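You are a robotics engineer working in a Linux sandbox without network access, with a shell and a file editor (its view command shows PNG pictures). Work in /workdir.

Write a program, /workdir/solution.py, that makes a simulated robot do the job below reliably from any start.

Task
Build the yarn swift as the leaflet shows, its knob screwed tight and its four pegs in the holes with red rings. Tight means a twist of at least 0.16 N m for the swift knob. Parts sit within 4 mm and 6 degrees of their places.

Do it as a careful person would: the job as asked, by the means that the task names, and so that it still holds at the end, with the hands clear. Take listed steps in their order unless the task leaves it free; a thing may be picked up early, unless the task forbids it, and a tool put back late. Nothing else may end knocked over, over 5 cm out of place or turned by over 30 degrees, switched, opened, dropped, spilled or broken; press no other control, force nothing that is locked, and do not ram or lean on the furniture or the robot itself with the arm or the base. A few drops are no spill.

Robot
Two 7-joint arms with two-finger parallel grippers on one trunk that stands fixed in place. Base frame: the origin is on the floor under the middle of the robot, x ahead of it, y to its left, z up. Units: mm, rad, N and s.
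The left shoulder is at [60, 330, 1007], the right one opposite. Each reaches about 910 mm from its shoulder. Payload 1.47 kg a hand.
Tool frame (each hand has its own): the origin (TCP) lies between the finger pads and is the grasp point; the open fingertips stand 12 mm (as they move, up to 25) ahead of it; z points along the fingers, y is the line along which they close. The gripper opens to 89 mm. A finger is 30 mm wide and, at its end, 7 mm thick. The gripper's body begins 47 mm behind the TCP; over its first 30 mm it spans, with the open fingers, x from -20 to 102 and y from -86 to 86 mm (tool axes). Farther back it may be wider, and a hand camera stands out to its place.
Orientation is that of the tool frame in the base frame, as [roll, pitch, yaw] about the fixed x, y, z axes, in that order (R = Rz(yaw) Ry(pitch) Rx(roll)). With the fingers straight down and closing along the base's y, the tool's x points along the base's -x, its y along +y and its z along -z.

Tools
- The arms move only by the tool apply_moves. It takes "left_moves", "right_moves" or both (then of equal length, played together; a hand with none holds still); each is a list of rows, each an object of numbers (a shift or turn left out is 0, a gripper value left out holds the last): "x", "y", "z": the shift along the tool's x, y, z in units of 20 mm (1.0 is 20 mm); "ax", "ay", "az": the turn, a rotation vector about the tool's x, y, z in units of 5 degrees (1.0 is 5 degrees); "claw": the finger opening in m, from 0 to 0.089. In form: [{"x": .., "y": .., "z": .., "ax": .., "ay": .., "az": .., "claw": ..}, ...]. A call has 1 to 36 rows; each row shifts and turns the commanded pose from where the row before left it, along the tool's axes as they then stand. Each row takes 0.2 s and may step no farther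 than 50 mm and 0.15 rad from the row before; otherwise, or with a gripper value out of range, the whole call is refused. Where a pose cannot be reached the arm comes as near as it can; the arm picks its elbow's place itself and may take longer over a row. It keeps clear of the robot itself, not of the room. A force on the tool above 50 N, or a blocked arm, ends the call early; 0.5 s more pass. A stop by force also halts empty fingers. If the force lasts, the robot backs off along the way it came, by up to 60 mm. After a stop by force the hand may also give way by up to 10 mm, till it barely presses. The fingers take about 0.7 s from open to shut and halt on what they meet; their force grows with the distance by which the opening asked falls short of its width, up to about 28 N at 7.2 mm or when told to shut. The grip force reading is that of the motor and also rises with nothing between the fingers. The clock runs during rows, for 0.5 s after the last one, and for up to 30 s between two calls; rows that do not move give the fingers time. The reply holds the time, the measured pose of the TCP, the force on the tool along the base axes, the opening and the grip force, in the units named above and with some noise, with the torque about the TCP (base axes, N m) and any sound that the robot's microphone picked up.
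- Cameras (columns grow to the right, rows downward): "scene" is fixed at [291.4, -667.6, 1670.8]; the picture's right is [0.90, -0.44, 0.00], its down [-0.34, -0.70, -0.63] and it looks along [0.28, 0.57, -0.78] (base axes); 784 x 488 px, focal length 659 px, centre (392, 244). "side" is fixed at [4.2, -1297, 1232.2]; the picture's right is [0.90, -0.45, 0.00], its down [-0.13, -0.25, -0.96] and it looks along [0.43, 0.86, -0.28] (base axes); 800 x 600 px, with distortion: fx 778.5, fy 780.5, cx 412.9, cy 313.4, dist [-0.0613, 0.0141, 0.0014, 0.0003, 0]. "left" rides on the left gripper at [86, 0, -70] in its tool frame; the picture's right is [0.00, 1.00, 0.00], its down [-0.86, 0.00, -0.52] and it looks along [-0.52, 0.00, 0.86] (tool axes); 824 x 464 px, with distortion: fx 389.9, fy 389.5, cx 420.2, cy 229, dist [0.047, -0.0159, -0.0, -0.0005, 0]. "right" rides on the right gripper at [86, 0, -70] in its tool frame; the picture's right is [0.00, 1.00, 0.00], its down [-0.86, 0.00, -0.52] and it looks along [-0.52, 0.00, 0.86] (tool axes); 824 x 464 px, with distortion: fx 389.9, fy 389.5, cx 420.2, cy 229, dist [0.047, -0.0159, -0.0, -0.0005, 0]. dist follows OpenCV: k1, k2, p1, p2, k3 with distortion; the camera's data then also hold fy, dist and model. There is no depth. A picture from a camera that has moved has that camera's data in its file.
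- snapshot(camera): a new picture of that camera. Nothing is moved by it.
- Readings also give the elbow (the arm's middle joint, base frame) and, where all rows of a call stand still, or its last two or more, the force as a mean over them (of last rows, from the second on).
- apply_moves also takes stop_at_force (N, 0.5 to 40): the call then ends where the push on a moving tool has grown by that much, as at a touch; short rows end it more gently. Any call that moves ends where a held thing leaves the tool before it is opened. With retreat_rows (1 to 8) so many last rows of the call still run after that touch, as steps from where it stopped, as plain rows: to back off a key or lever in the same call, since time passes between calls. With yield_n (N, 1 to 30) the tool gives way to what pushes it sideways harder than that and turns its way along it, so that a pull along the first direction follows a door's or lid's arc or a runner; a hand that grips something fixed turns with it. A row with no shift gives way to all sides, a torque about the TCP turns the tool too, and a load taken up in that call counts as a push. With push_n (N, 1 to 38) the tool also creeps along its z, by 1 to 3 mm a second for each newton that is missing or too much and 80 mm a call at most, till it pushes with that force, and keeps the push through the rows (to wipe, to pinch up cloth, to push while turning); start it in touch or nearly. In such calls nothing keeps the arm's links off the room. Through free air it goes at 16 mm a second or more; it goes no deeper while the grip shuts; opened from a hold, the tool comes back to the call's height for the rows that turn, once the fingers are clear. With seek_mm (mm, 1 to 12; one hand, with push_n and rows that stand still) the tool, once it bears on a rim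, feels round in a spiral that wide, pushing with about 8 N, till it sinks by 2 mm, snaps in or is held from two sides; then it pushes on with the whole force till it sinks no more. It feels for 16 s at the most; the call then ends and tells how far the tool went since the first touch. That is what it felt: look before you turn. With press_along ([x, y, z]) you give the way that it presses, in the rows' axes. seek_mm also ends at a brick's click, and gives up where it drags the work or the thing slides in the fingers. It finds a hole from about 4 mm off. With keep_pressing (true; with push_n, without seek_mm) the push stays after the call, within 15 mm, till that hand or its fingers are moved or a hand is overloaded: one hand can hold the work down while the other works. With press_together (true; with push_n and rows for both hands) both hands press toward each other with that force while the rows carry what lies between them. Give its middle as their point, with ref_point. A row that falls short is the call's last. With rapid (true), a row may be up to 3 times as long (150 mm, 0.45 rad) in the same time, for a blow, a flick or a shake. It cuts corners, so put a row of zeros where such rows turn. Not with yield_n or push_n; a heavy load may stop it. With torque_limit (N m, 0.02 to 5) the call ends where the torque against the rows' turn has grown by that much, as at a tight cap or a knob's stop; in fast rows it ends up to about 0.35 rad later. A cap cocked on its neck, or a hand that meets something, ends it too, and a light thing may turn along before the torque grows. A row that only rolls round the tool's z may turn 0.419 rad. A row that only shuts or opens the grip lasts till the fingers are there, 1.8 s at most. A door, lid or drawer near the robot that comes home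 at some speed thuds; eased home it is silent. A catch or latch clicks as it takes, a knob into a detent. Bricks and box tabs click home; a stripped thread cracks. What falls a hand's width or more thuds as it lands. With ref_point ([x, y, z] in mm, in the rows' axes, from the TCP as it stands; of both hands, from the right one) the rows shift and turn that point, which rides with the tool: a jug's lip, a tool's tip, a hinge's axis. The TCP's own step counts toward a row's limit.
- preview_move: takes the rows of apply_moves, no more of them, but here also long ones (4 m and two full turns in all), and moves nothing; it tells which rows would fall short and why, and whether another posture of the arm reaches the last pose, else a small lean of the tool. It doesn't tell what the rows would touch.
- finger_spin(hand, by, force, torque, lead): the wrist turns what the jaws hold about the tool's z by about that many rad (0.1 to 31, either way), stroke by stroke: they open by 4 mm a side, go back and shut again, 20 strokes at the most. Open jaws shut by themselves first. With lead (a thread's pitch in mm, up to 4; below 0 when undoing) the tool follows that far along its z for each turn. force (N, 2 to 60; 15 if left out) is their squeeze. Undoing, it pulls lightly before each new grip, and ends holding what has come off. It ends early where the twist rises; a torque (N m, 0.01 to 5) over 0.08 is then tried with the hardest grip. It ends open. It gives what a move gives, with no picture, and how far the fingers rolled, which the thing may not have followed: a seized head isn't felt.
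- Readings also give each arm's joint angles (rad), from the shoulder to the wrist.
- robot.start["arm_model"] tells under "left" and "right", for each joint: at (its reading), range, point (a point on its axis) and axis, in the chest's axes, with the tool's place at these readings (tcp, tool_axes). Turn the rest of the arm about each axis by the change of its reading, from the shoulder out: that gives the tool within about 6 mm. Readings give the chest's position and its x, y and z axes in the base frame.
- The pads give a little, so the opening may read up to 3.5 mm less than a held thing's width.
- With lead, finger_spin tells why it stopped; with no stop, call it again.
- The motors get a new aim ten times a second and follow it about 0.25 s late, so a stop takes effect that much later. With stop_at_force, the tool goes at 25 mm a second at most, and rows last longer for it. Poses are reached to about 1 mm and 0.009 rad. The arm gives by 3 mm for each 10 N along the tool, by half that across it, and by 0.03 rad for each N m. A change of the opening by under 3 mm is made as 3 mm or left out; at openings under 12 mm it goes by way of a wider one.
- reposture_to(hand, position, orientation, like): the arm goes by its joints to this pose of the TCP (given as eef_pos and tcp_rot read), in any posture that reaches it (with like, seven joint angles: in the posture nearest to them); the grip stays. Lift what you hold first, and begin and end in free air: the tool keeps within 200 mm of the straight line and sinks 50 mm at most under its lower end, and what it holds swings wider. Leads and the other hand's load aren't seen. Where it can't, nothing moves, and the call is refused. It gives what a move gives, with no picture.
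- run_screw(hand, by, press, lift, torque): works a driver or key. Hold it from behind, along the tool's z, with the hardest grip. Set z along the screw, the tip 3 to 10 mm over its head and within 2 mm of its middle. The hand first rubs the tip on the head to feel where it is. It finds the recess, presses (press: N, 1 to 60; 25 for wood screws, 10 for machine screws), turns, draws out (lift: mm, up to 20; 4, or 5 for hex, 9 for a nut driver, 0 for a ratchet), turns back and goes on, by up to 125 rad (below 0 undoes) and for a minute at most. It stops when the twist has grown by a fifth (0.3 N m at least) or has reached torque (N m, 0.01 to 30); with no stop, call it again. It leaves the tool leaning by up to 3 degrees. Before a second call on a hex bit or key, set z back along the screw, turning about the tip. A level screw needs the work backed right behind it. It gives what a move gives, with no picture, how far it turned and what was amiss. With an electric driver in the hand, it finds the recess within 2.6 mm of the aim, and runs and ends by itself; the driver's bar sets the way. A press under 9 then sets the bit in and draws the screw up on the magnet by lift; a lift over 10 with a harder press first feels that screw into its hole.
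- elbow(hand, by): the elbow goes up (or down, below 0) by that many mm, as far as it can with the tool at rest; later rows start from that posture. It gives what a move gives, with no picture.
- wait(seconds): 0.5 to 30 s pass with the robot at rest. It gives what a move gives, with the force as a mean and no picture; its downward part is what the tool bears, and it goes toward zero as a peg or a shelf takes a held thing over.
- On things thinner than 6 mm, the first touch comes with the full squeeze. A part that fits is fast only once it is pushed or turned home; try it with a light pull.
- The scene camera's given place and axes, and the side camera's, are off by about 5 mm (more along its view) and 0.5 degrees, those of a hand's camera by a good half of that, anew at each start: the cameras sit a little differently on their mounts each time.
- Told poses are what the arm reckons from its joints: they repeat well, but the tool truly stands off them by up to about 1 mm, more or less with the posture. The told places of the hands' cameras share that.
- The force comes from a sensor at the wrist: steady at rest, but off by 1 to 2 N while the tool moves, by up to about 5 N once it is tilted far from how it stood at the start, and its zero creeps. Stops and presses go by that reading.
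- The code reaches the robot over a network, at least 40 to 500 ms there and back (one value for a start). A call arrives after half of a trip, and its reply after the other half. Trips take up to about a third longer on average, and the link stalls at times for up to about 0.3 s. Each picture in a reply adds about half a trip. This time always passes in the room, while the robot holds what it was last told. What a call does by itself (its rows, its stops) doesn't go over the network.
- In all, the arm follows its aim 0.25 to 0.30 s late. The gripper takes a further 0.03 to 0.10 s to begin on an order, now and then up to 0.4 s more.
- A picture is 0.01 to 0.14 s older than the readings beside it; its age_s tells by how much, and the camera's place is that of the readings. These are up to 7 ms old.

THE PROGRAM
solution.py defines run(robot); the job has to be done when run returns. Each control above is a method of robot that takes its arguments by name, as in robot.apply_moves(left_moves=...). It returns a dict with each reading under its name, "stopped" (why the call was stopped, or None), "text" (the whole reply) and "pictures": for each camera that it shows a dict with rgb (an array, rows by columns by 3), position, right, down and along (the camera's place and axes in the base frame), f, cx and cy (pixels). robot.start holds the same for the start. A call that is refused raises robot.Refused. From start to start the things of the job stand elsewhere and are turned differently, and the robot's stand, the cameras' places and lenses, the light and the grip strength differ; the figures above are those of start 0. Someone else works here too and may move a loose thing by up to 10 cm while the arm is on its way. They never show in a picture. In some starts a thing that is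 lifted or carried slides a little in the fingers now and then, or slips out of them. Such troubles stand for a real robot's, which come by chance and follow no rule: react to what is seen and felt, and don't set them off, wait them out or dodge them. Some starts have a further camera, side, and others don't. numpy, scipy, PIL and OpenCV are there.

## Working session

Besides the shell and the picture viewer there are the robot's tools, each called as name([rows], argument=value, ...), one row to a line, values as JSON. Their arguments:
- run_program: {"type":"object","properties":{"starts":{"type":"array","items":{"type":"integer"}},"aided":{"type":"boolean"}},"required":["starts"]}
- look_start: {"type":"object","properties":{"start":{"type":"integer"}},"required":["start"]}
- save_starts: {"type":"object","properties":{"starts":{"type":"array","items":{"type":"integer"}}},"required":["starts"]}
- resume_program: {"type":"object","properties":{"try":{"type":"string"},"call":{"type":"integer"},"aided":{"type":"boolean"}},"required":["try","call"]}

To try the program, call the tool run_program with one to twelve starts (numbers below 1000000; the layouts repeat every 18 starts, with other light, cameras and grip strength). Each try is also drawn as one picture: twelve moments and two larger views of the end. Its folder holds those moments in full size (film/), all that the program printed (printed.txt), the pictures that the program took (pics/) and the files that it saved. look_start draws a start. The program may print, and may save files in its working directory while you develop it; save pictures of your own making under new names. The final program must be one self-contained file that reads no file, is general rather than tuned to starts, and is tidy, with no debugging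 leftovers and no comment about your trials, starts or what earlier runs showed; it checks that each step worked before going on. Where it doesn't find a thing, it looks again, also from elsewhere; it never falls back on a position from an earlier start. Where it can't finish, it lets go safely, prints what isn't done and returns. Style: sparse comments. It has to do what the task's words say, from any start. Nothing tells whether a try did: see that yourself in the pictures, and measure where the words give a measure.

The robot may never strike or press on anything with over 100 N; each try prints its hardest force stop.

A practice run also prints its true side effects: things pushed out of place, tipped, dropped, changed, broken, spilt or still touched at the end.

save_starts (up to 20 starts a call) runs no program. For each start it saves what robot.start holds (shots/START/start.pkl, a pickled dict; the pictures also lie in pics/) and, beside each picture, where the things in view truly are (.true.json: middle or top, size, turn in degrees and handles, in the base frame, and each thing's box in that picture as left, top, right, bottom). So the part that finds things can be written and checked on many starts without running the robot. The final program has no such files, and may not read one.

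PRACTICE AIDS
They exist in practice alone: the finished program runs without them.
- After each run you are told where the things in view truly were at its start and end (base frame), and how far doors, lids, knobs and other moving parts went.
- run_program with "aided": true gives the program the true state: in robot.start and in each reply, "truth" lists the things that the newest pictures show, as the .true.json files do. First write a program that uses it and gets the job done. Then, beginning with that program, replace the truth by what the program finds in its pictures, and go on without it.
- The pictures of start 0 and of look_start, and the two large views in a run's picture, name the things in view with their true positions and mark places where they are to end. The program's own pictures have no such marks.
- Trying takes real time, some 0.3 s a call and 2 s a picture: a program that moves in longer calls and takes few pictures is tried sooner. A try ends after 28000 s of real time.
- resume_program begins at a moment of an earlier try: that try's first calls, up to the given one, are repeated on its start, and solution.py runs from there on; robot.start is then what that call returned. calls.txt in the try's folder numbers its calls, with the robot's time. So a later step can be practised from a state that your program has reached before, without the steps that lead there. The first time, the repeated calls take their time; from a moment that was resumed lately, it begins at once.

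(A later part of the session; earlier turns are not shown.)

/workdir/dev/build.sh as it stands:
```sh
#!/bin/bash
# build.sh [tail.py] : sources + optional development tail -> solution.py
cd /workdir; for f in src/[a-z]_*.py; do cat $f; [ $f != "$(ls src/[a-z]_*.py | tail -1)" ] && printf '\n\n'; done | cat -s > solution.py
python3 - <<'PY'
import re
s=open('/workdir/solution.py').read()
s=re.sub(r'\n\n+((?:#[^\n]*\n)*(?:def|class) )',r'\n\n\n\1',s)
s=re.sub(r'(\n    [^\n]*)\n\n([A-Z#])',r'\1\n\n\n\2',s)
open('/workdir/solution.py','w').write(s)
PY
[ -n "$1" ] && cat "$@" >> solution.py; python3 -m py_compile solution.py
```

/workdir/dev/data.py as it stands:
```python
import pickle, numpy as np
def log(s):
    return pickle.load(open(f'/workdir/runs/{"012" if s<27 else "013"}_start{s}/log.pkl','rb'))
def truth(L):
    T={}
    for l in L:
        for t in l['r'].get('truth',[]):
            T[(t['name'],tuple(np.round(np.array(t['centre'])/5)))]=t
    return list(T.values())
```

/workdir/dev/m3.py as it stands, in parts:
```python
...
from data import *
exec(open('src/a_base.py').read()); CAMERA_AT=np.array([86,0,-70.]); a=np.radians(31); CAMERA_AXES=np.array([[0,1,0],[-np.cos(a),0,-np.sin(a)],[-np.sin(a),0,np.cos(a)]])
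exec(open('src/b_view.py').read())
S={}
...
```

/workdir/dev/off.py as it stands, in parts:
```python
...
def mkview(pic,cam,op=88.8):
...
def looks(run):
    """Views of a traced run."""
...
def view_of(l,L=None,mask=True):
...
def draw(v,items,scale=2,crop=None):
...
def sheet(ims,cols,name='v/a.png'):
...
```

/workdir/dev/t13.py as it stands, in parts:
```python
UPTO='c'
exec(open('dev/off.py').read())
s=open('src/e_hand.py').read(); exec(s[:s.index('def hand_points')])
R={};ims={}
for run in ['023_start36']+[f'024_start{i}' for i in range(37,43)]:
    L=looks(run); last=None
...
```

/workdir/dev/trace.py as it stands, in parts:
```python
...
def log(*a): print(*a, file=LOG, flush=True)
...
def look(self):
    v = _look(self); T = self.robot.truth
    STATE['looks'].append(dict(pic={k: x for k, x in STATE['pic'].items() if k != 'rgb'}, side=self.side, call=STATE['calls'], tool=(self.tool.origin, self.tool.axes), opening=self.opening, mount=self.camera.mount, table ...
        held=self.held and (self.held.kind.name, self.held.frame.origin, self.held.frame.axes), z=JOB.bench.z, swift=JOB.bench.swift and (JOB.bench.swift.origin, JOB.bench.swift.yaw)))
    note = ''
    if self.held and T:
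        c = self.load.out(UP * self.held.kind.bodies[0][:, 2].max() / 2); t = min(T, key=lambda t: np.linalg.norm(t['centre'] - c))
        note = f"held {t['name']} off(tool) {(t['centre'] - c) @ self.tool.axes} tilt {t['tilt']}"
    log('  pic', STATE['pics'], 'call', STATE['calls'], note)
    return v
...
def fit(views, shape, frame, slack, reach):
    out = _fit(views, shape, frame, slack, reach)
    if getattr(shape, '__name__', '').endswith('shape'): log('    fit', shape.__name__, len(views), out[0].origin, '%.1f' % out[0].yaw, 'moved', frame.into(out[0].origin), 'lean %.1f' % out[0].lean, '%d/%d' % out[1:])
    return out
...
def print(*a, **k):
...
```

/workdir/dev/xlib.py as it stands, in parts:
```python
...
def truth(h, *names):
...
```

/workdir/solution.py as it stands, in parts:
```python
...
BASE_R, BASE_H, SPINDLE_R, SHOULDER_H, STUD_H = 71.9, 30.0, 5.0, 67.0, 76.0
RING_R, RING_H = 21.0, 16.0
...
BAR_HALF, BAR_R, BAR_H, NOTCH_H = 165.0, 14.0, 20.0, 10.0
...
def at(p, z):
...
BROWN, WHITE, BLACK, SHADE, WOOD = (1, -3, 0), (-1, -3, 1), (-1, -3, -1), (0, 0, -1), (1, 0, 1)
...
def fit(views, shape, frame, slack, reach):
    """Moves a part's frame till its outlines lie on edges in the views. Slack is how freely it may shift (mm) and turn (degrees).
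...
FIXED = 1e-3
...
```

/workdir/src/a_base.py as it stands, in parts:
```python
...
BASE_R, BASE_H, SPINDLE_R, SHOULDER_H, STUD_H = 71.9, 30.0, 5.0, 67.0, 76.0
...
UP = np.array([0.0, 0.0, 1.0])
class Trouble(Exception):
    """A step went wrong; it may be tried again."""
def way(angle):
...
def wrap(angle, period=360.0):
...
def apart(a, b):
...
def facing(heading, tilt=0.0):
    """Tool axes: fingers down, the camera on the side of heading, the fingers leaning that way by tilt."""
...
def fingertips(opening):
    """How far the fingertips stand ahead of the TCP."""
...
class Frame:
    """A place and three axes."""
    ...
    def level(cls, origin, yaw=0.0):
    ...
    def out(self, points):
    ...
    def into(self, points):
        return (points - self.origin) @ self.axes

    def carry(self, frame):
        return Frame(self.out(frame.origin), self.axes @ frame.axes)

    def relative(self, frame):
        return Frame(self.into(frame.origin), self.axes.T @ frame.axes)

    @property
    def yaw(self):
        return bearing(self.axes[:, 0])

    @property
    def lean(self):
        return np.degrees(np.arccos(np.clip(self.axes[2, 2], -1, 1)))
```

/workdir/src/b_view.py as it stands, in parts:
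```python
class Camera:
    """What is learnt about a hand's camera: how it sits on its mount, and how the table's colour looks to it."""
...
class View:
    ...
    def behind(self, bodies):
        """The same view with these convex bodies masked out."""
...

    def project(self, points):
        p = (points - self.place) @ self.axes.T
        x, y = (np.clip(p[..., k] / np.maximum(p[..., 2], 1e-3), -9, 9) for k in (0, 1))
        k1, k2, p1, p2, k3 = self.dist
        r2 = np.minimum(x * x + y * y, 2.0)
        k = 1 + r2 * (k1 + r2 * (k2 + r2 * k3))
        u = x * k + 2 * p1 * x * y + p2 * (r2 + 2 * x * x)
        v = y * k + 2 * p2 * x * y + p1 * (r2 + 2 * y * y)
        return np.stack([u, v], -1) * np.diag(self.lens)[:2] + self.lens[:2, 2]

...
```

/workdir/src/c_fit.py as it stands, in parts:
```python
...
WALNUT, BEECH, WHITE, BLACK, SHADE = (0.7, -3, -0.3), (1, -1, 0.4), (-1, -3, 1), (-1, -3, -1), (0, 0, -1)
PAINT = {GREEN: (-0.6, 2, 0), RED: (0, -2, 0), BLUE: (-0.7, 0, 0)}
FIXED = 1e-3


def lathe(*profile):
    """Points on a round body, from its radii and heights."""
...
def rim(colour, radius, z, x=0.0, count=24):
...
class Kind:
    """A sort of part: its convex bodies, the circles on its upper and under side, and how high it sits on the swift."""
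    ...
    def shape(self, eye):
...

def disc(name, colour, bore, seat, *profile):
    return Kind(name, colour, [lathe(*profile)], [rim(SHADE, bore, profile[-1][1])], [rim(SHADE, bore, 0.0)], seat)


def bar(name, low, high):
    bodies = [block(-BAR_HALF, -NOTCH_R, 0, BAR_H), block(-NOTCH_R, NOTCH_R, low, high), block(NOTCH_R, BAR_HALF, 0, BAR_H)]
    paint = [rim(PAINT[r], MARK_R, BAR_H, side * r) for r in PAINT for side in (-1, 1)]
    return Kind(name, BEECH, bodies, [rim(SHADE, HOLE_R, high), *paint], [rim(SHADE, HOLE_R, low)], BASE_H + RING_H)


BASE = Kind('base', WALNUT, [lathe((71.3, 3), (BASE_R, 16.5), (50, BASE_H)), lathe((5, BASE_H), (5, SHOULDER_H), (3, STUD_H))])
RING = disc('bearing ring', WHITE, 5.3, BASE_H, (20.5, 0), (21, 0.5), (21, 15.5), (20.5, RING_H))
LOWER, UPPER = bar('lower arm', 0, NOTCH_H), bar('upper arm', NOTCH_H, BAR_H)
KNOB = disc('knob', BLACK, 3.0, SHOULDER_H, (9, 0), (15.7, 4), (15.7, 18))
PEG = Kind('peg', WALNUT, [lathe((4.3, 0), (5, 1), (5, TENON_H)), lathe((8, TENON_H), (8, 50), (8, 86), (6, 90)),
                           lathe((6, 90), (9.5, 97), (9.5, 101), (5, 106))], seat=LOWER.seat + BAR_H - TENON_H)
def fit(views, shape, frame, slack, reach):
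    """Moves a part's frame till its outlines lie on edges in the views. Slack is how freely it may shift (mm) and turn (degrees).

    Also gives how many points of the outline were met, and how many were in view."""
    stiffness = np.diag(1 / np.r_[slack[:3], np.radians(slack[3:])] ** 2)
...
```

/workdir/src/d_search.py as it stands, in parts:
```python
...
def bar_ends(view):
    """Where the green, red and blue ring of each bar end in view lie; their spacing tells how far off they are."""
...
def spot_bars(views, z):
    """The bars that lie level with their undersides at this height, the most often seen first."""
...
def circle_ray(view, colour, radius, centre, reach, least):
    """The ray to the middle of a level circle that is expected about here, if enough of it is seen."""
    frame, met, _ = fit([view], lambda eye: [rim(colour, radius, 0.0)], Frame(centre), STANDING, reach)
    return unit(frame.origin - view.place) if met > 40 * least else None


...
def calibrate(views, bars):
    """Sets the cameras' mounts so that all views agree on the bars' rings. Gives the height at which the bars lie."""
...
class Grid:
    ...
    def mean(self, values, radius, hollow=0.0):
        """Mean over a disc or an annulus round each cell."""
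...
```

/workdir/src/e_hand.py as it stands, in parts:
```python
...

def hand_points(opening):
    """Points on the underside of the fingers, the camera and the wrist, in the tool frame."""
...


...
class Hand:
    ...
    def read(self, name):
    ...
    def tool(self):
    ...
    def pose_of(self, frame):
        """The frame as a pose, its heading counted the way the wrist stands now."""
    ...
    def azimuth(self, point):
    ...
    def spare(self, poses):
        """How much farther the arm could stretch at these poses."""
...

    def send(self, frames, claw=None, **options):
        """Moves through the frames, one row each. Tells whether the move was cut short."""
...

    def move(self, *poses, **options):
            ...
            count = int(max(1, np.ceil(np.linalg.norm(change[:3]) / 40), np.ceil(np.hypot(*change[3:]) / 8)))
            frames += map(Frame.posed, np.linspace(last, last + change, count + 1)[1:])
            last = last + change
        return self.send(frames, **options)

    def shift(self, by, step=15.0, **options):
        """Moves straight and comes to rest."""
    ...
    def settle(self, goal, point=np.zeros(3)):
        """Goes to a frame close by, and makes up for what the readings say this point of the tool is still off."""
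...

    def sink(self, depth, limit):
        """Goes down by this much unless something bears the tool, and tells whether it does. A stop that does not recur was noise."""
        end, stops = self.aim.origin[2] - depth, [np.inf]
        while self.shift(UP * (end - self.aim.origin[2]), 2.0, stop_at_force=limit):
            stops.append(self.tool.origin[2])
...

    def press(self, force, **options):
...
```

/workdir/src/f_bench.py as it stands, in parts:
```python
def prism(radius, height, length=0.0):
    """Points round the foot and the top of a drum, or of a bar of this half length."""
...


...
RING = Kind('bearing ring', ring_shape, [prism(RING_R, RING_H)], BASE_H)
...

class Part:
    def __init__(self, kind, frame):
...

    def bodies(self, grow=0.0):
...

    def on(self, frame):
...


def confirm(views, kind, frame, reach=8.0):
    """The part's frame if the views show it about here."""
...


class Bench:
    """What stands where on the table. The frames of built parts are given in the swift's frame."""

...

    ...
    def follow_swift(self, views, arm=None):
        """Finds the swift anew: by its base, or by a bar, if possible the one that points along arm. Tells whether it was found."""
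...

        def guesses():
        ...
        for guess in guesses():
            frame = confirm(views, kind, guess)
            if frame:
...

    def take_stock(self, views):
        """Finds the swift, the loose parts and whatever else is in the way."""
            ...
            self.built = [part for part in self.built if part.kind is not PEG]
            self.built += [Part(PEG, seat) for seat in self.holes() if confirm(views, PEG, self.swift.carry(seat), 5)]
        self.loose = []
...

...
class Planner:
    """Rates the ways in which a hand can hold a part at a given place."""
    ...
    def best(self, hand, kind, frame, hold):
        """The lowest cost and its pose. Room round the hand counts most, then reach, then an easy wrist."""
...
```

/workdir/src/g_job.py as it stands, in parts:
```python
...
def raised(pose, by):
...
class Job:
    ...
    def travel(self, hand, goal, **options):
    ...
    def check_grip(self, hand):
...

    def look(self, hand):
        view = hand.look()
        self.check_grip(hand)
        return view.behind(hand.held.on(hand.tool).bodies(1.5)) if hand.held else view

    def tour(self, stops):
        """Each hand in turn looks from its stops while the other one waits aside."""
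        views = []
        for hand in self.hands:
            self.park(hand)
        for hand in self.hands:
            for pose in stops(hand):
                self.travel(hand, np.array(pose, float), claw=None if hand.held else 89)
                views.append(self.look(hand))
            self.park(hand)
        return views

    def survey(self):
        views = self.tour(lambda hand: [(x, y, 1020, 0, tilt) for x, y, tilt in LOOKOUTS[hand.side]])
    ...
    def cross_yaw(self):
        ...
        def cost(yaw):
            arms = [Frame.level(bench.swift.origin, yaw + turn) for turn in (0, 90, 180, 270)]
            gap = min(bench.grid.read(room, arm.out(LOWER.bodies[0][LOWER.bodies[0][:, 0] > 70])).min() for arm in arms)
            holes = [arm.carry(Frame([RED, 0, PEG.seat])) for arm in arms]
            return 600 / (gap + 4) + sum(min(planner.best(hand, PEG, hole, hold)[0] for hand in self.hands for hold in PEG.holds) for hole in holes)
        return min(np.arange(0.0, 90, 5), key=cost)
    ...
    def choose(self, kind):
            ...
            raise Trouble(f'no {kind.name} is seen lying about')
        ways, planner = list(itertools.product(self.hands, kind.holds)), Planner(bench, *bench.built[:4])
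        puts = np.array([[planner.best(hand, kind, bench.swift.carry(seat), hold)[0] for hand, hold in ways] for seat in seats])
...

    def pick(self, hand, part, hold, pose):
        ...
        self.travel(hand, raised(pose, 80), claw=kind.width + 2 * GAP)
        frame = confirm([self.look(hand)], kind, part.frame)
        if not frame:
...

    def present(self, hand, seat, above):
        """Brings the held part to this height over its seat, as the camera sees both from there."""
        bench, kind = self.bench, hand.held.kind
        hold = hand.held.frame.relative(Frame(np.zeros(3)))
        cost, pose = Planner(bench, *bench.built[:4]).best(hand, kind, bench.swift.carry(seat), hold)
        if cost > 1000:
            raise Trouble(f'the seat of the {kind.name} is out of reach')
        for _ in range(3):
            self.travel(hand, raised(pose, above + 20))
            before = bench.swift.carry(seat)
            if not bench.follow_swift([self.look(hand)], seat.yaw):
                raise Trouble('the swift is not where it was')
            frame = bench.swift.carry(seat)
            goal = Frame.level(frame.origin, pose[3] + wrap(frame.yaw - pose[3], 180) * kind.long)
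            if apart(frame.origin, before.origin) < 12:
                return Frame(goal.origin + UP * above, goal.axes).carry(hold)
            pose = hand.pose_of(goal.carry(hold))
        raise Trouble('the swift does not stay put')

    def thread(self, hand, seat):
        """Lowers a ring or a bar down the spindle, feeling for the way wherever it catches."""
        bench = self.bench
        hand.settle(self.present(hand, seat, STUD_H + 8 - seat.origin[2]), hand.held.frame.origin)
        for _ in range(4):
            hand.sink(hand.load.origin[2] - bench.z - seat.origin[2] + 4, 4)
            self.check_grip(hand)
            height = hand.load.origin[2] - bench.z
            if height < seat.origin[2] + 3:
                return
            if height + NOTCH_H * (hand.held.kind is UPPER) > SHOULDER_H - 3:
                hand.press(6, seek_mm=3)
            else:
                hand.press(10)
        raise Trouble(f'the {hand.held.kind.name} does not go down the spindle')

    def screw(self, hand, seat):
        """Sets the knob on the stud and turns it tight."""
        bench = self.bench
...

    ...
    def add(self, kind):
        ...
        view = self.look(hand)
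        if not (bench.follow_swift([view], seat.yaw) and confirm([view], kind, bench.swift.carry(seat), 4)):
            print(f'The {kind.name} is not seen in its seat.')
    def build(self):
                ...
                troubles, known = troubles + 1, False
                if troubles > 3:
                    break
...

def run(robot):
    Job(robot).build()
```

```bash
cd /workdir; cat > dev/t14.py <<'E'
UPTO='c'
exec(open('dev/off.py').read())
s=open('src/e_hand.py').read(); exec(s[:s.index('def hand_points')])
D=[]
for run in ['023_start36']+[f'024_start{i}' for i in range(37,43)]:
    for l in looks(run):
        if l['held'] and l['held'][0]=='knob' and l['tool'][0][2]<1000: D.append((view_of(l,mask=False),Frame(*l['tool']).carry(Frame(*l['held'][1:]))))
for r,z0,b in itertools.product((15.0,15.3),(4,4.7),(2.7,3.0)):
    k=disc('knob',BLACK,b,0,(9,0),(r,z0),(r,18))
    o=[(f0.into(f.origin),met/vis) for v,f0 in D for f,met,vis in [fit([v],k.shape,f0,np.array([3,2,8,.3,1,FIXED]),3)]]
    print(r,z0,b,np.mean([x[0] for x in o],0),np.std([x[0] for x in o],0),np.mean([x[1] for x in o]).round(2))
E
python3 dev/t14.py
```

```text
15.0 4 2.7 [-1.66 -0.07 -1.21] [0.68 0.91 0.65] 0.76
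15.0 4 3.0 [-1.95 -0.11 -1.47] [0.63 0.97 0.72] 0.93
15.0 4.7 2.7 [-0.41 -0.06 -0.21] [0.66 0.92 0.63] 0.78
15.0 4.7 3.0 [-0.51 -0.06 -0.31] [0.51 0.93 0.6 ] 0.95
15.3 4 2.7 [-2.82 -0.12 -2.26] [0.65 0.92 0.74] 0.7
15.3 4 3.0 [-3.03 -0.13 -2.54] [0.68 0.96 0.72] 0.92
15.3 4.7 2.7 [-1.47 -0.11 -0.93] [0.75 0.93 1.12] 0.74
15.3 4.7 3.0 [-1.58 -0.11 -1.42] [0.57 0.97 0.67] 0.94
```

```bash
cd /workdir; python3 - <<'E'
def sub(p,*pairs):
    p='/workdir/src/'+p; s=open(p).read()
    for a,b in pairs:
        if isinstance(a,tuple):
            i=s.index(a[0]); j=s.index(a[1],i) if a[1] else len(s); s=s[:i]+b+s[j:]
        else:
            assert a in s,(p,a); s=s.replace(a,b)
    open(p,'w').write(s)
sub('c_fit.py',("(9, 0), (15.7, 4), (15.7, 18)","(9, 0), (15, 5), (15, 18)"),
 ("FIXED = 1e-3\n","""# How freely a fit may shift (mm) and turn (degrees) a part, along and about its own axes.
FIXED = 1e-3
STANDING = (20, 20, FIXED, FIXED, FIXED, FIXED)
LYING = (20, 20, 1, FIXED, FIXED, 10)
"""),
 (' Slack is how freely it may shift (mm) and turn (degrees).\n\n    Also gives',' Also gives'),
 ('"""Moves a part\'s frame till its outlines lie on edges in the views. Also gives how many points of the outline were met, and how many were in view."""','"""Moves a frame till the outlines lie on edges in the views. Also gives how many points were met, and how many were in view."""'))
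open('/workdir/src/c_fit.py','a').write('''

def locate(views, kind, guesses, slack=None, reach=8.0):
    """The part's frame, if the views show it near one of the guesses."""
    fits = [fit(views, kind.shape, guess, slack or (LYING if kind.long else STANDING), reach) for guess in guesses]
    frame, met, visible = max(fits, key=lambda found: 2 * found[1] - found[2])
    return frame if met > max(0.42 * visible, 16) else None
''')
sub('d_search.py',("rim(colour, radius, 0.0)","rim(colour, radius, 0.0, count=40)"))
sub('f_bench.py',(("def prism","class Part"),'''def holds(kind):
    """The tool's frames on a part: high up on a peg, else with the fingertips just above its underside."""
    if kind is PEG:
        return [Frame(UP * (kind.height - 30), facing(0, tilt)) for tilt in (0, 10, 20, 30)]
    found = []
    for tilt, offset in itertools.product((0,) if kind is KNOB else (0, 10, 20), (34, 48, 65, -34, -48) if kind.long else (0,)):
        axes = facing(0, tilt)
        pad = np.array([-offset, 0, 3 - (fingertips(kind.width) - 15) * axes[2, 2] + 15 * axes[2, 0]])
        found.append(Frame(pad - 15 * axes[:, 2], axes))
    return found


'''),(("def confirm","class Bench"),""),
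 ("confirm(views, kind, guess)","locate(views, kind, [guess])"),
 ("confirm(views, PEG, self.swift.carry(seat), 5)","locate(views, PEG, [self.swift.carry(seat)], reach=5)"))
sub('e_hand.py',("""        return self.send(frames, **options)

    def shift""","""        return self.send(frames, **options)

    def shift"""),
 ("frames += map(Frame.posed, np.linspace(last, last + change, count + 1)[1:])","frames += map(Frame.posed, self.within_reach(np.linspace(last, last + change, count + 1)[1:]))"),
 ("    def send(self",'''    def within_reach(self, poses):
        """The poses, drawn toward the shoulder where they lie too far out."""
        for _ in range(3):
            poses[:, :3] -= way(self.azimuth(poses)) * np.maximum(2 - self.spare(poses), 0)[:, None]
        return poses

    def send(self'''),
 ("def sink(self, depth, limit):","def sink(self, depth, limit, step=2.0):"),
 ("self.aim.origin[2]), 2.0, stop_at_force","self.aim.origin[2]), step, stop_at_force"))
sub('g_job.py',("kind.holds","holds(kind)"),("PEG.holds","holds(PEG)"),("LOWER.bodies[0][LOWER.bodies[0][:, 0] > 70]","LOWER.points[LOWER.points[:, 0] > 70]"),
 ("confirm([self.look(hand)], kind, part.frame)","locate([self.look(hand)], kind, [part.frame])"),
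 (("    def look(self, hand):","    def tour"),'''    def look(self, hand):
        view = hand.look()
        self.check_grip(hand)
        return view.behind(hand.held.on(hand.tool).bodies(1.5)) if hand.held else view

    def look_ahead(self, hand):
        """A look that also finds anew how the part sits in the fingers."""
        view, load, kind = hand.look(), hand.load, hand.held.kind
        self.check_grip(hand)
        if kind is PEG:
            frame = fit([view.unmasked()], kind.shape, load, (FIXED, 2, FIXED, FIXED, FIXED, FIXED), 3)[0]
        else:
            slides = [Frame(load.origin - UP * drop, load.axes) for drop in (0, 4, 8, 12)]
            frame = locate([view], kind, slides, (3, 2, 8, 0.3, 3, 0.5) if kind.long else (1, 2, 8, 0.3, 1, FIXED), 4) or load
        hand.held.frame = hand.tool.relative(frame)
        return view.behind(hand.held.on(hand.tool).bodies(1.5))

'''),
 (("    def present","    def screw"),'''    def present(self, hand, seat, above):
        """Brings the held part well over its seat, and gives the tool's frame for this height as the camera sees both from there."""
        bench, kind = self.bench, hand.held.kind
        cost, pose = Planner(bench, *bench.built[:4]).best(hand, kind, bench.swift.carry(seat), hand.held.frame.inverse)
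        if cost > 1000:
            raise Trouble(f'the seat of the {kind.name} is out of reach')
        for _ in range(3):
            self.travel(hand, raised(pose, above + 20))
            before = bench.swift.carry(seat)
            if not bench.follow_swift([self.look_ahead(hand)], seat.yaw):
                raise Trouble('the swift is not where it was')
            frame = bench.swift.carry(seat)
            goal = Frame.level(frame.origin, pose[3] + wrap(frame.yaw - pose[3], 180) * kind.long)
            if apart(frame.origin, before.origin) < 12:
                return Frame(goal.origin + UP * above, goal.axes).carry(hand.held.frame.inverse)
            pose = hand.pose_of(goal.carry(hand.held.frame.inverse))
        raise Trouble('the swift does not stay put')

    def thread(self, hand, seat):
        """Lowers a ring or a bar down the spindle, feeling lightly for the way wherever it catches."""
        kind = hand.held.kind

        def height():
            self.check_grip(hand)
            return hand.load.origin[2] - self.bench.z
        for _ in range(6):
            hand.settle(self.present(hand, seat, STUD_H + 5 - kind.seat), hand.held.frame.origin)
            for feel in (True, True, False):
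                hand.sink(height() - kind.seat + 4, 2.5, 1.2)
                if height() < kind.seat + 4:
                    return
                if feel:
                    hand.press(3 if kind.long else 6, seek_mm=2)
            hand.shift(UP * (STUD_H + 10 - height()), 4)
        raise Trouble(f'the {kind.name} does not go down the spindle')

'''),
 ("hand.held.frame.relative(Frame(np.zeros(3)))","hand.held.frame.inverse"),
 ("confirm([view], kind, bench.swift.carry(seat), 4)","locate([view], kind, [bench.swift.carry(seat)], reach=4)"),
 ("troubles > 3","troubles > 5"))
sub('a_base.py',("""    @property
    def yaw""","""    @property
    def inverse(self):
        return self.relative(Frame(np.zeros(3)))

    @property
    def yaw"""))
sub('b_view.py',("    def project(",'''    def unmasked(self):
        view = copy.copy(self)
        view.clear = np.ones_like(self.clear)
        return view

    def project('''))
s=open('/workdir/dev/trace.py').read()
s=s.replace("self.held.kind.bodies[0][:, 2].max() / 2","self.held.kind.height / 2")
s=s.replace("if getattr(shape, '__name__', '').endswith('shape'): log('    fit', shape.__name__,","if getattr(shape, '__name__', '').endswith('shape'): log('    fit', shape.__self__.name,")
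s=s.replace("""def run(robot):""","""_ahead = Job.look_ahead
def look_ahead(self, hand):
    before = hand.held.frame; v = _ahead(self, hand); d = before.relative(hand.held.frame)
    log('    in hand', d.origin, Rotation.from_matrix(d.axes).as_rotvec(degrees=True)); return v
Job.look_ahead = look_ahead
def run(robot):""")
open('/workdir/dev/trace.py','w').write(s)
E
cat dev/t8.py
```

```text
import sys,time,glob; sys.path.insert(0,'dev')
from data import *
for f in sorted(glob.glob('src/[a-f]_*.py')): exec(open(f).read())
np.set_printoptions(suppress=True,precision=1,linewidth=200)
CAMERA_AT = np.array([86.0, 0.0, -70.0]); CAMERA_AXES = np.array([[0, 1, 0], [-0.8555, 0, -0.5178], [-0.5178, 0, 0.8555]])
def mkview(pic,cam,op=88.8):
    v=View(pic,cam); axes=v.told[1].T@CAMERA_AXES; tool=Frame(v.told[0]-axes@CAMERA_AT,axes)
    return v.behind(map(tool.out,finger_bodies(op)))
ims=[];out={}
for s in range(18,36):
    t0=time.time()
    L=log(s); T=truth(L); C={'left':Camera(),'right':Camera()}
    V=[mkview(l['pic'],C[l['cam']]) for tag in ('inner','far','outer','cal') for l in L if l['tag'].startswith(tag)]
    z=np.median([e[1,2] for v in V for e in bar_ends(v)])-BAR_H; bars=spot_bars(V,z)
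    B=Bench(); B.z=calibrate(V,bars[:2]); B.take_stock(V); out[s-18]=B
    print(s-18,'%.1f'%B.z,[p.kind.name[:3] for p in B.parts],len(V),C['left'].table*100,C['right'].table*100)
    im=cv2.applyColorMap(np.clip(np.sqrt(np.maximum(B.floor()-B.z,0))*15,0,255).astype(np.uint8),cv2.COLORMAP_TURBO)[::-1,::-1].copy()
    def P(p): c=B.grid.cells(np.array(p)); return (int(im.shape[1]-1-c[1]),int(im.shape[0]-1-c[0]))
    for t in T:
        c=t['centre']; a=np.radians(t['yaw']); sx,sy=t['size'][:2]
        if 'swift' in t['name'] or 'ring' in t['name']: continue
        if sx==sy: cv2.circle(im,P(c[:2]),int(sx/8),(255,255,255),1)
        else:
            u=np.array([np.cos(a),np.sin(a)]);v=np.array([-u[1],u[0]])
            cv2.polylines(im,[np.array([P(c[:2]+u*i*sx/2+v*j*sy/2) for i,j in((1,1),(1,-1),(-1,-1),(-1,1))])],True,(255,255,255),1)
    cv2.putText(im,str(s-18),(5,200),0,0.7,(255,255,255),2); ims.append(im)
cv2.imwrite('v/a.png',np.vstack([np.hstack(ims[i:i+3]) for i in range(0,18,3)]))
pickle.dump({k:(B.z,B.swift.origin,B.clutter,[(p.kind.name,p.frame.origin,p.frame.yaw) for p in B.loose]) for k,B in out.items()},open('dev/benches.pkl','wb'))
```

```bash
cd /workdir; cat > dev/t15.py <<'E'
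exec(open('dev/off.py').read())
_fit=fit; REC=[]
def fit(views,shape,frame,slack,reach):
    o=_fit(views,shape,frame,slack,reach)
    if hasattr(shape,'__self__'): REC.append((shape.__self__,o))
    return o
S={};out={}
for s in range(18,36):
    t0=time.time(); REC.clear()
    L=log(s); T=truth(L); C={'left':Camera(),'right':Camera()}
    V=[mkview(l['pic'],C[l['cam']]) for tag in ('inner','far','outer','cal') for l in L if l['tag'].startswith(tag)]
    z=np.median([e[1,2] for v in V for e in bar_ends(v)])-BAR_H; bars=spot_bars(V,z)
    B=Bench(); B.z=calibrate(V,bars[:2]); B.take_stock(V); out[s-18]=B
    if len(B.parts)!=9: print(s,[p.kind.name for p in B.parts])
    for k,(f,met,vis) in REC:
        key={'lower arm':'lower','upper arm':'upper','bearing ring':'ring'}.get(k.name,k.name)
        d=min(apart(np.array(t['centre']),f.origin) for t in T if key in t['name'])
        S.setdefault((k.name,bool(d<6)),[]).append((met/max(vis,1),d,met))
for k,v in sorted(S.items()):
    v=np.array(v); print(k,len(v),'ratio',np.percentile(v[:,0],[0,10,50,90,100]),'err',v[:,1].mean().round(1),v[:,1].max().round(1),'met',v[:,2].min(),v[:,2].max())
print(time.time()-t0)
E
python3 dev/t15.py
```

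```text
20 ['upper arm', 'lower arm', 'knob', 'peg', 'peg', 'peg', 'peg', 'base']
('base', True) 18 ratio [0.58 0.71 0.91 0.97 0.99] err 0.9 1.9 met 488.0 1101.0
('bearing ring', False) 38 ratio [0.14 0.17 0.25 0.32 0.38] err 582.8 808.7 met 13.0 89.0
('bearing ring', True) 18 ratio [0.38 0.66 0.81 0.87 0.9 ] err 1.1 2.8 met 220.0 724.0
('knob', False) 54 ratio [0.17 0.21 0.26 0.3  0.36] err 395.5 636.5 met 36.0 180.0
('knob', True) 18 ratio [0.46 0.56 0.77 0.84 0.87] err 1.0 2.1 met 214.0 839.0
('lower arm', True) 18 ratio [0.77 0.81 0.89 0.95 0.98] err 1.2 2.2 met 1273.0 2206.0
('peg', False) 36 ratio [0.06 0.1  0.17 0.29 0.35] err 377.6 487.4 met 18.0 128.0
('peg', True) 72 ratio [0.51 0.64 0.82 0.88 0.92] err 1.0 2.4 met 309.0 990.0
('upper arm', True) 18 ratio [0.71 0.79 0.88 0.96 0.99] err 0.8 2.0 met 1303.0 2160.0
2.895571231842041
```

```bash
cd /workdir; cat > dev/t16.py <<'E'
exec(open('dev/off.py').read())
ims=[]
for s,kind,key in ((20,RING,'bearing'),):
    L=log(s); T=truth(L); C={'left':Camera(),'right':Camera()}
    V=[mkview(l['pic'],C[l['cam']]) for tag in ('inner','far','outer','cal') for l in L if l['tag'].startswith(tag)]
    z=np.median([e[1,2] for v in V for e in bar_ends(v)])-BAR_H; z=calibrate(V,spot_bars(V,z)[:2])
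    t=[t for t in T if key in t['name']][0]; f=fit(V,kind.shape,Frame(at(t['centre'],z)),STANDING,8)[0]
    for v in V:
        _,m,n=fit([v],kind.shape,f,[FIXED]*6,1)
        if n>10: im=draw(v,[(kind.shape,f)],3,130); cv2.putText(im,f'{m}/{n}',(5,20),0,.6,(255,255,255),2); ims.append(im)
sheet(ims,5)
E
python3 dev/t16.py
```

```text
(no output)
```

View /workdir/v/a.png

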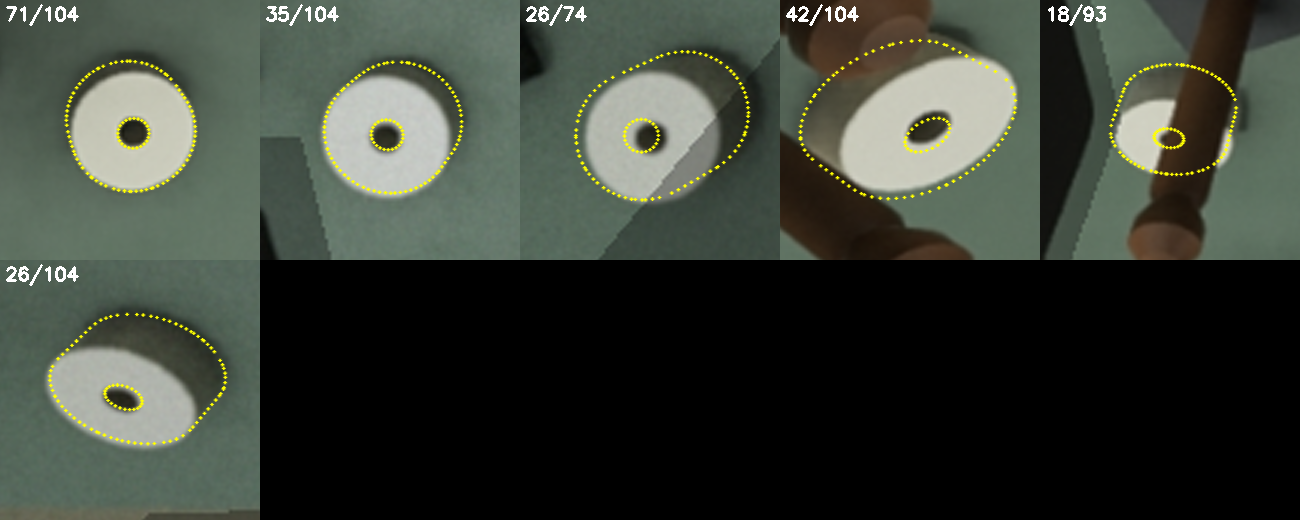

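```bash
cd /workdir; python3 - <<'E'
p='/workdir/src/c_fit.py'; s=open(p).read()
a=s.index("def disc("); b=s.index("def bar(")
s=s[:a]+s[b:]
s=s.replace("""RING = disc('bearing ring', WHITE, 5.3, BASE_H, (20.5, 0), (21, 0.5), (21, 15.5), (20.5, RING_H))""",
"""RING = Kind('bearing ring', WHITE, [lathe((20.5, 0), (21, 0.5), (21, 15.5), (20.5, RING_H))],
            *([rim(SHADE, 5.3, z), rim(WHITE, 20.8, z, count=48)] for z in (RING_H, 0.0)), BASE_H)""")
s=s.replace("""KNOB = disc('knob', BLACK, 3.0, SHOULDER_H, (9, 0), (15, 5), (15, 18))""",
"""KNOB = Kind('knob', BLACK, [lathe((9, 0), (15, 5), (15, 18))], [rim(SHADE, 3, 18.0)], [rim(SHADE, 3, 0.0)], SHOULDER_H)""")
open(p,'w').write(s)
E
for th in 0.12 0.2 0.3; do sed -i "s/good = (peak > [0-9.]*)/good = (peak > $th)/" src/b_view.py; echo $th; python3 dev/t15.py | grep -v arm; done
```

```text
0.12
('base', True) 18 ratio [0.58 0.71 0.91 0.97 0.99] err 0.9 1.9 met 488.0 1101.0
('bearing ring', False) 38 ratio [0.09 0.12 0.19 0.32 0.34] err 579.2 802.3 met 16.0 134.0
('bearing ring', True) 18 ratio [0.47 0.67 0.81 0.86 0.92] err 1.0 2.8 met 395.0 1050.0
('knob', False) 54 ratio [0.17 0.21 0.26 0.3  0.36] err 395.5 636.5 met 36.0 180.0
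('knob', True) 18 ratio [0.46 0.56 0.77 0.84 0.87] err 1.0 2.1 met 214.0 839.0
('peg', False) 36 ratio [0.06 0.1  0.17 0.29 0.35] err 377.6 487.4 met 18.0 128.0
('peg', True) 72 ratio [0.51 0.64 0.82 0.88 0.92] err 1.0 2.4 met 309.0 990.0
3.363276481628418
0.2
('base', True) 18 ratio [0.57 0.71 0.9  0.97 0.99] err 0.9 1.8 met 475.0 1095.0
('bearing ring', False) 38 ratio [0.09 0.1  0.16 0.27 0.34] err 579.9 802.4 met 11.0 121.0
('bearing ring', True) 18 ratio [0.45 0.66 0.8  0.86 0.91] err 1.0 2.8 met 386.0 1039.0
('knob', False) 54 ratio [0.15 0.19 0.25 0.29 0.31] err 395.5 636.5 met 28.0 156.0
('knob', True) 18 ratio [0.46 0.56 0.77 0.84 0.87] err 1.0 2.1 met 214.0 835.0
('peg', False) 36 ratio [0.06 0.09 0.15 0.26 0.34] err 376.9 487.6 met 19.0 107.0
('peg', True) 72 ratio [0.5  0.63 0.81 0.87 0.92] err 1.0 2.3 met 304.0 994.0
3.048518180847168
0.3
('base', True) 18 ratio [0.57 0.71 0.9  0.96 0.98] err 0.9 1.9 met 478.0 1091.0
('bearing ring', False) 38 ratio [0.06 0.1  0.15 0.27 0.32] err 580.6 802.3 met 9.0 113.0
('bearing ring', True) 18 ratio [0.45 0.65 0.78 0.84 0.89] err 1.0 2.8 met 381.0 1015.0
('knob', False) 54 ratio [0.14 0.18 0.24 0.29 0.32] err 395.5 636.5 met 29.0 146.0
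('knob', True) 18 ratio [0.46 0.57 0.77 0.84 0.87] err 1.0 2.1 met 214.0 835.0
('peg', False) 36 ratio [0.08 0.09 0.15 0.25 0.32] err 377.4 487.2 met 21.0 115.0
('peg', True) 72 ratio [0.47 0.62 0.8  0.86 0.91] err 1.0 2.4 met 293.0 989.0
3.370821714401245
```

```bash
cd /workdir; sed -i "s/good = (peak > [0-9.]*)/good = (peak > 0.2)/" src/b_view.py; cat > dev/t15.py <<'E'
exec(open('dev/off.py').read())
_fit=fit; REC=[]
def fit(views,shape,frame,slack,reach):
    o=_fit(views,shape,frame,slack,reach)
    if hasattr(shape,'__self__'):
        pv=[_fit([v],shape,o[0],(2,2,FIXED,FIXED,FIXED,FIXED),3)[1:] for v in views]
        r=sorted([m/(n+15) for m,n in pv],reverse=True)
        REC.append((shape.__self__,o,r[0],np.mean(r[:2]),np.mean(r[:3]),sum(m for m,n in pv)/sum(n for m,n in pv)))
    return o
S={};out={}
for s in range(18,36):
    t0=time.time(); REC.clear()
    L=log(s); T=truth(L); C={'left':Camera(),'right':Camera()}
    V=[mkview(l['pic'],C[l['cam']]) for tag in ('inner','far','outer','cal') for l in L if l['tag'].startswith(tag)]
    z=np.median([e[1,2] for v in V for e in bar_ends(v)])-BAR_H; bars=spot_bars(V,z)
    B=Bench(); B.z=calibrate(V,bars[:2]); B.take_stock(V[:6]); out[s-18]=B
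    if len(B.parts)!=9: print(s,[p.kind.name for p in B.parts])
    for k,(f,met,vis),*r in REC:
        key={'lower arm':'lower','upper arm':'upper','bearing ring':'ring'}.get(k.name,k.name)
        d=min(apart(np.array(t['centre']),f.origin) for t in T if key in t['name'])
        S.setdefault((k.name,bool(d<6)),[]).append((met/max(vis,1),*r))
for k,v in sorted(S.items()):
    v=np.array(v); print(k,len(v),*[np.percentile(c,[0,10,50] if k[1] else [50,90,100]) for c in v.T])
print(time.time()-t0)
E
python3 dev/t15.py
```

```text
('base', True) 18 [0.58 0.76 0.95] [0.85 0.88 0.89] [0.85 0.87 0.89] [0.81 0.84 0.88] [0.93 0.96 0.99]
('bearing ring', False) 44 [0.19 0.29 0.37] [0.2  0.28 0.38] [0.11 0.25 0.29] [0.08 0.2  0.26] [0.22 0.29 0.36]
('bearing ring', True) 18 [0.54 0.62 0.86] [0.77 0.77 0.83] [0.71 0.77 0.82] [0.47 0.54 0.8 ] [0.77 0.8  0.88]
('knob', False) 54 [0.25 0.32 0.75] [0.3  0.41 0.49] [0.25 0.33 0.39] [0.2  0.28 0.33] [0.29 0.34 0.75]
('knob', True) 18 [0.51 0.59 0.72] [0.56 0.69 0.8 ] [0.28 0.59 0.78] [0.19 0.39 0.72] [0.62 0.68 0.8 ]
('lower arm', True) 18 [0.74 0.79 0.89] [0.86 0.86 0.92] [0.84 0.86 0.88] [0.82 0.85 0.87] [0.87 0.89 0.91]
('peg', False) 17 [0.17 0.21 0.23] [0.28 0.38 0.43] [0.2  0.28 0.33] [0.13 0.21 0.27] [0.19 0.28 0.3 ]
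('peg', True) 72 [0.52 0.61 0.83] [0.72 0.8  0.84] [0.71 0.78 0.83] [0.47 0.73 0.81] [0.74 0.83 0.9 ]
('upper arm', True) 18 [0.69 0.82 0.92] [0.9  0.91 0.93] [0.89 0.89 0.92] [0.86 0.88 0.89] [0.84 0.88 0.93]
2.5257935523986816
```

```bash
cd /workdir; python3 - <<'E'
p='/workdir/src/c_fit.py'; s=open(p).read()
s=s[:s.index("def locate")]+'''def locate(views, kind, guesses, slack=None, reach=8.0):
    """The part's frame near the guess that suits the views best, if one of them shows it clearly."""
    best, found = 0.0, None
    for guess in guesses:
        frame = fit(views, kind.shape, guess, slack or (LYING if kind.long else STANDING), reach)[0]
        met, visible = np.transpose([fit([view], kind.shape, frame, NUDGED, 2)[1:] for view in views])
        score = met.sum() / (visible.sum() + 15)
        if score > best and np.max(met / (visible + 15)) > 0.5:
            best, found = score, frame
    return found
'''
s=s.replace("LYING = (20, 20, 1, FIXED, FIXED, 10)\n","LYING = (20, 20, 1, FIXED, FIXED, 10)\nNUDGED = (2, 2, 2, FIXED, FIXED, FIXED)\n")
open(p,'w').write(s)
s=open('/workdir/dev/trace.py').read()
s=s.replace("if getattr(shape, '__name__', '').endswith('shape'): log(","if getattr(shape, '__name__', '').endswith('shape') and slack is not NUDGED: log(")
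open('/workdir/dev/trace.py','w').write(s)
E
sed -i 's/if hasattr(shape,.__self__.):/if hasattr(shape,"__self__") and slack is not NUDGED:/' dev/t15.py; python3 dev/t15.py | cut -c1-100 | head -5; dev/build.sh dev/trace.py; python3 -m pyflakes solution.py 2>/dev/null | head
cat > dev/sum.sh <<'E'
#!/bin/bash
# sum.sh RUN : printed lines, slides and seeks of each start of a run
for d in /workdir/runs/$1*; do echo "== $(basename $d) seeks $(grep -c seek_mm $d/trace.txt) presents $(grep -c '> present' $d/trace.txt)"; grep -n -e '^!!' -e 'left the tool' $d/trace.txt | cut -c1-150; grep 'held .* off(tool)' $d/trace.txt | python3 -c "
import sys,re
last=None
for l in sys.stdin:
    m=re.search(r'call (\d+) held (.*) off\(tool\) \[(.*)\] tilt (\d+)',l); v=[float(x) for x in m[3].split()]
    if (max(map(abs,v))>2.4 or int(m[4])>1) and m[2]!=last: print('   slide',m[1],m[2],v,m[4]); last=m[2]
"; done
E
chmod +x dev/sum.sh
```

```text
('base', True) 18 [0.58 0.76 0.95] [0.85 0.88 0.89] [0.85 0.87 0.89] [0.81 0.84 0.88] [0.93 0.96 0.9
('bearing ring', False) 44 [0.19 0.29 0.37] [0.2  0.28 0.38] [0.11 0.25 0.29] [0.08 0.2  0.26] [0.22
('bearing ring', True) 18 [0.54 0.62 0.86] [0.77 0.77 0.83] [0.71 0.77 0.82] [0.47 0.54 0.8 ] [0.77 
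('knob', False) 54 [0.25 0.32 0.75] [0.3  0.41 0.49] [0.25 0.33 0.39] [0.2  0.28 0.33] [0.29 0.34 0.
('knob', True) 18 [0.51 0.59 0.72] [0.56 0.69 0.8 ] [0.28 0.59 0.78] [0.19 0.39 0.72] [0.62 0.68 0.8
```

run_program(starts=[40,41,42], aided=true)

```text
start 40: the program ran to its end; ended at 604 s after 247 calls; force stops 0; side effects: none; picture: runs/027_start40/film.png
truly, at the start (base frame, mm): swift base middle [617.0, -94.0, 758.0], turned 89.0 degrees; bearing ring middle [433.0, -36.0, 728.0], turned -123.0 degrees; lower swift arm middle [584.0, 110.0, 730.0], turned 2.0 degrees; upper swift arm middle [579.0, -340.0, 730.0], turned -1.0 degrees; swift peg middle [554.0, 43.0, 783.0], turned -91.0 degrees; swift peg middle [618.0, 42.0, 783.0], turned -91.0 degrees; swift peg middle [533.0, -274.0, 783.0], turned -79.0 degrees; swift peg middle [596.0, -262.0, 783.0], turned -79.0 degrees; swift knob middle [452.0, -274.0, 729.0], turned 85.0 degrees; peg block middle [586.0, 43.0, 732.0], turned -91.0 degrees; peg block middle [564.0, -268.0, 732.0], turned -79.0 degrees
truly, at the end (base frame, mm): swift base middle [617.0, -94.0, 758.0], turned 89.0 degrees; bearing ring middle [616.0, -94.0, 758.0], turned -98.0 degrees; lower swift arm middle [617.0, -94.0, 776.0], turned -41.0 degrees; upper swift arm middle [617.0, -94.0, 776.0], turned 49.0 degrees; swift peg middle [539.0, -182.0, 825.0], turned -122.0 degrees; swift peg middle [529.0, -17.0, 825.0], turned -98.0 degrees; swift peg middle [694.0, -7.0, 825.0], turned -8.0 degrees; swift peg middle [705.0, -171.0, 825.0], turned -76.0 degrees; swift knob middle [617.0, -94.0, 796.0], turned 53.0 degrees; braiding stand top middle [530.0, -555.0, 743.0], turned -90.0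 degrees; rest block middle [530.0, -555.0, 727.0], turned -90.0 degrees; braiding stand leg middle [680.0, -521.0, 821.0], turned -90.0 degrees; braiding stand leg middle [680.0, -589.0, 821.0], turned -90.0 degrees; large counterweight middle [465.0, -730.0, 726.0], turned -90.0 degrees; braiding stand leg middle [740.0, -521.0, 821.0], turned -90.0 degrees; peg block middle [564.0, -268.0, 732.0], turned -79.0 degrees
The peg is not seen in its seat.

start 41: the program ran to its end; ended at 620 s after 272 calls; force stops 0; side effects: none; picture: runs/027_start41/film.png
truly, at the start (base frame, mm): swift base middle [591.0, -53.0, 758.0], turned 142.0 degrees; bearing ring middle [428.0, 73.0, 728.0], turned -85.0 degrees; lower swift arm middle [568.0, 186.0, 730.0], turned 175.0 degrees; upper swift arm middle [615.0, -317.0, 730.0], turned 5.0 degrees; swift peg middle [551.0, 97.0, 783.0], turned -76.0 degrees; swift peg middle [613.0, 112.0, 783.0], turned -76.0 degrees; swift peg middle [480.0, -203.0, 783.0], turned -107.0 degrees; swift peg middle [541.0, -222.0, 783.0], turned -107.0 degrees; swift knob middle [368.0, -19.0, 729.0], turned 114.0 degrees; peg block middle [582.0, 104.0, 732.0], turned -76.0 degrees; braiding stand leg middle [630.0, -471.0, 821.0], turned -90.0 degrees; peg block middle [511.0, -213.0, 732.0], turned -107.0 degrees; braiding stand leg middle [690.0, -471.0, 821.0], turned -90.0 degrees; braiding stand leg middle [630.0, -539.0, 821.0], turned -90.0 degrees; braiding stand leg middle [690.0, -539.0, 821.0], turned -90.0 degrees; braiding stand top middle [480.0, -505.0, 743.0], turned -90.0 degrees
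truly, at the end (base frame, mm): swift base middle [591.0, -54.0, 758.0], turned 142.0 degrees; bearing ring middle [591.0, -54.0, 758.0], turned -86.0 degrees; lower swift arm middle [591.0, -54.0, 776.0], turned 125.0 degrees; upper swift arm middle [591.0, -54.0, 776.0], turned 35.0 degrees; swift peg middle [658.0, -150.0, 825.0], turned -70.0 degrees; swift peg middle [525.0, 43.0, 825.0], turned -113.0 degrees; swift peg middle [688.0, 12.0, 825.0], turned -111.0 degrees; swift peg middle [495.0, -121.0, 825.0], turned -45.0 degrees; swift knob middle [591.0, -54.0, 796.0], turned 135.0 degrees; braiding stand top middle [480.0, -505.0, 743.0], turned -90.0 degrees; braiding stand leg middle [630.0, -471.0, 821.0], turned -90.0 degrees; braiding stand leg middle [630.0, -539.0, 821.0], turned -90.0 degrees; rest block middle [480.0, -505.0, 727.0], turned -90.0 degrees; braiding stand leg middle [690.0, -471.0, 821.0], turned -90.0 degrees; braiding stand leg middle [690.0, -539.0, 821.0], turned -90.0 degrees; large counterweight middle [415.0, -680.0, 726.0], turned -90.0 degrees
Trouble: the upper arm is not in the fingers.

start 42: the program ran to its end; ended at 621 s after 248 calls; force stops 0; side effects: none; picture: runs/027_start42/film.png
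truly, at the start (base frame, mm): swift base middle [472.0, -66.0, 758.0], turned -89.0 degrees; bearing ring middle [610.0, -35.0, 728.0], turned 104.0 degrees; lower swift arm middle [526.0, 219.0, 730.0], turned 179.0 degrees; upper swift arm middle [483.0, -318.0, 730.0], turned -20.0 degrees; swift peg middle [571.0, 130.0, 783.0], turned -126.0 degrees; swift peg middle [623.0, 93.0, 783.0], turned -126.0 degrees; swift peg middle [475.0, -187.0, 783.0], turned -95.0 degrees; swift peg middle [539.0, -192.0, 783.0], turned -95.0 degrees; swift knob middle [603.0, -106.0, 729.0], turned 20.0 degrees; peg block middle [597.0, 112.0, 732.0], turned -126.0 degrees; peg block middle [507.0, -190.0, 732.0], turned -95.0 degrees; braiding stand leg middle [580.0, -471.0, 821.0], turned -90.0 degrees; braiding stand leg middle [640.0, -471.0, 821.0], turned -90.0 degrees; braiding stand top middle [430.0, -505.0, 743.0], turned -90.0 degrees; braiding stand leg middle [580.0, -539.0, 821.0], turned -90.0 degrees; rest block middle [430.0, -505.0, 727.0], turned -90.0 degrees
truly, at the end (base frame, mm): swift base middle [471.0, -65.0, 758.0], turned -89.0 degrees; bearing ring middle [471.0, -65.0, 758.0], turned 124.0 degrees; lower swift arm middle [471.0, -65.0, 776.0], turned 138.0 degrees; upper swift arm middle [470.0, -65.0, 776.0], turned 48.0 degrees; swift peg middle [392.0, -152.0, 825.0], turned -166.0 degrees; swift peg middle [549.0, 21.0, 825.0], turned 174.0 degrees; swift peg middle [557.0, -144.0, 825.0], turned -76.0 degrees; swift peg middle [384.0, 13.0, 825.0], turned 15.0 degrees; swift knob middle [471.0, -65.0, 796.0], turned 0.0 degrees; braiding stand leg middle [580.0, -471.0, 821.0], turned -90.0 degrees; braiding stand leg middle [580.0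, -539.0, 821.0], turned -90.0 degrees; braiding stand top middle [430.0, -505.0, 743.0], turned -90.0 degrees; rest block middle [430.0, -505.0, 727.0], turned -90.0 degrees; braiding stand leg middle [640.0, -471.0, 821.0], turned -90.0 degrees; braiding stand leg middle [640.0, -539.0, 821.0], turned -90.0 degrees; leg block middle [610.0, -505.0, 733.0], turned -90.0 degrees
The peg is not seen in its seat.
```

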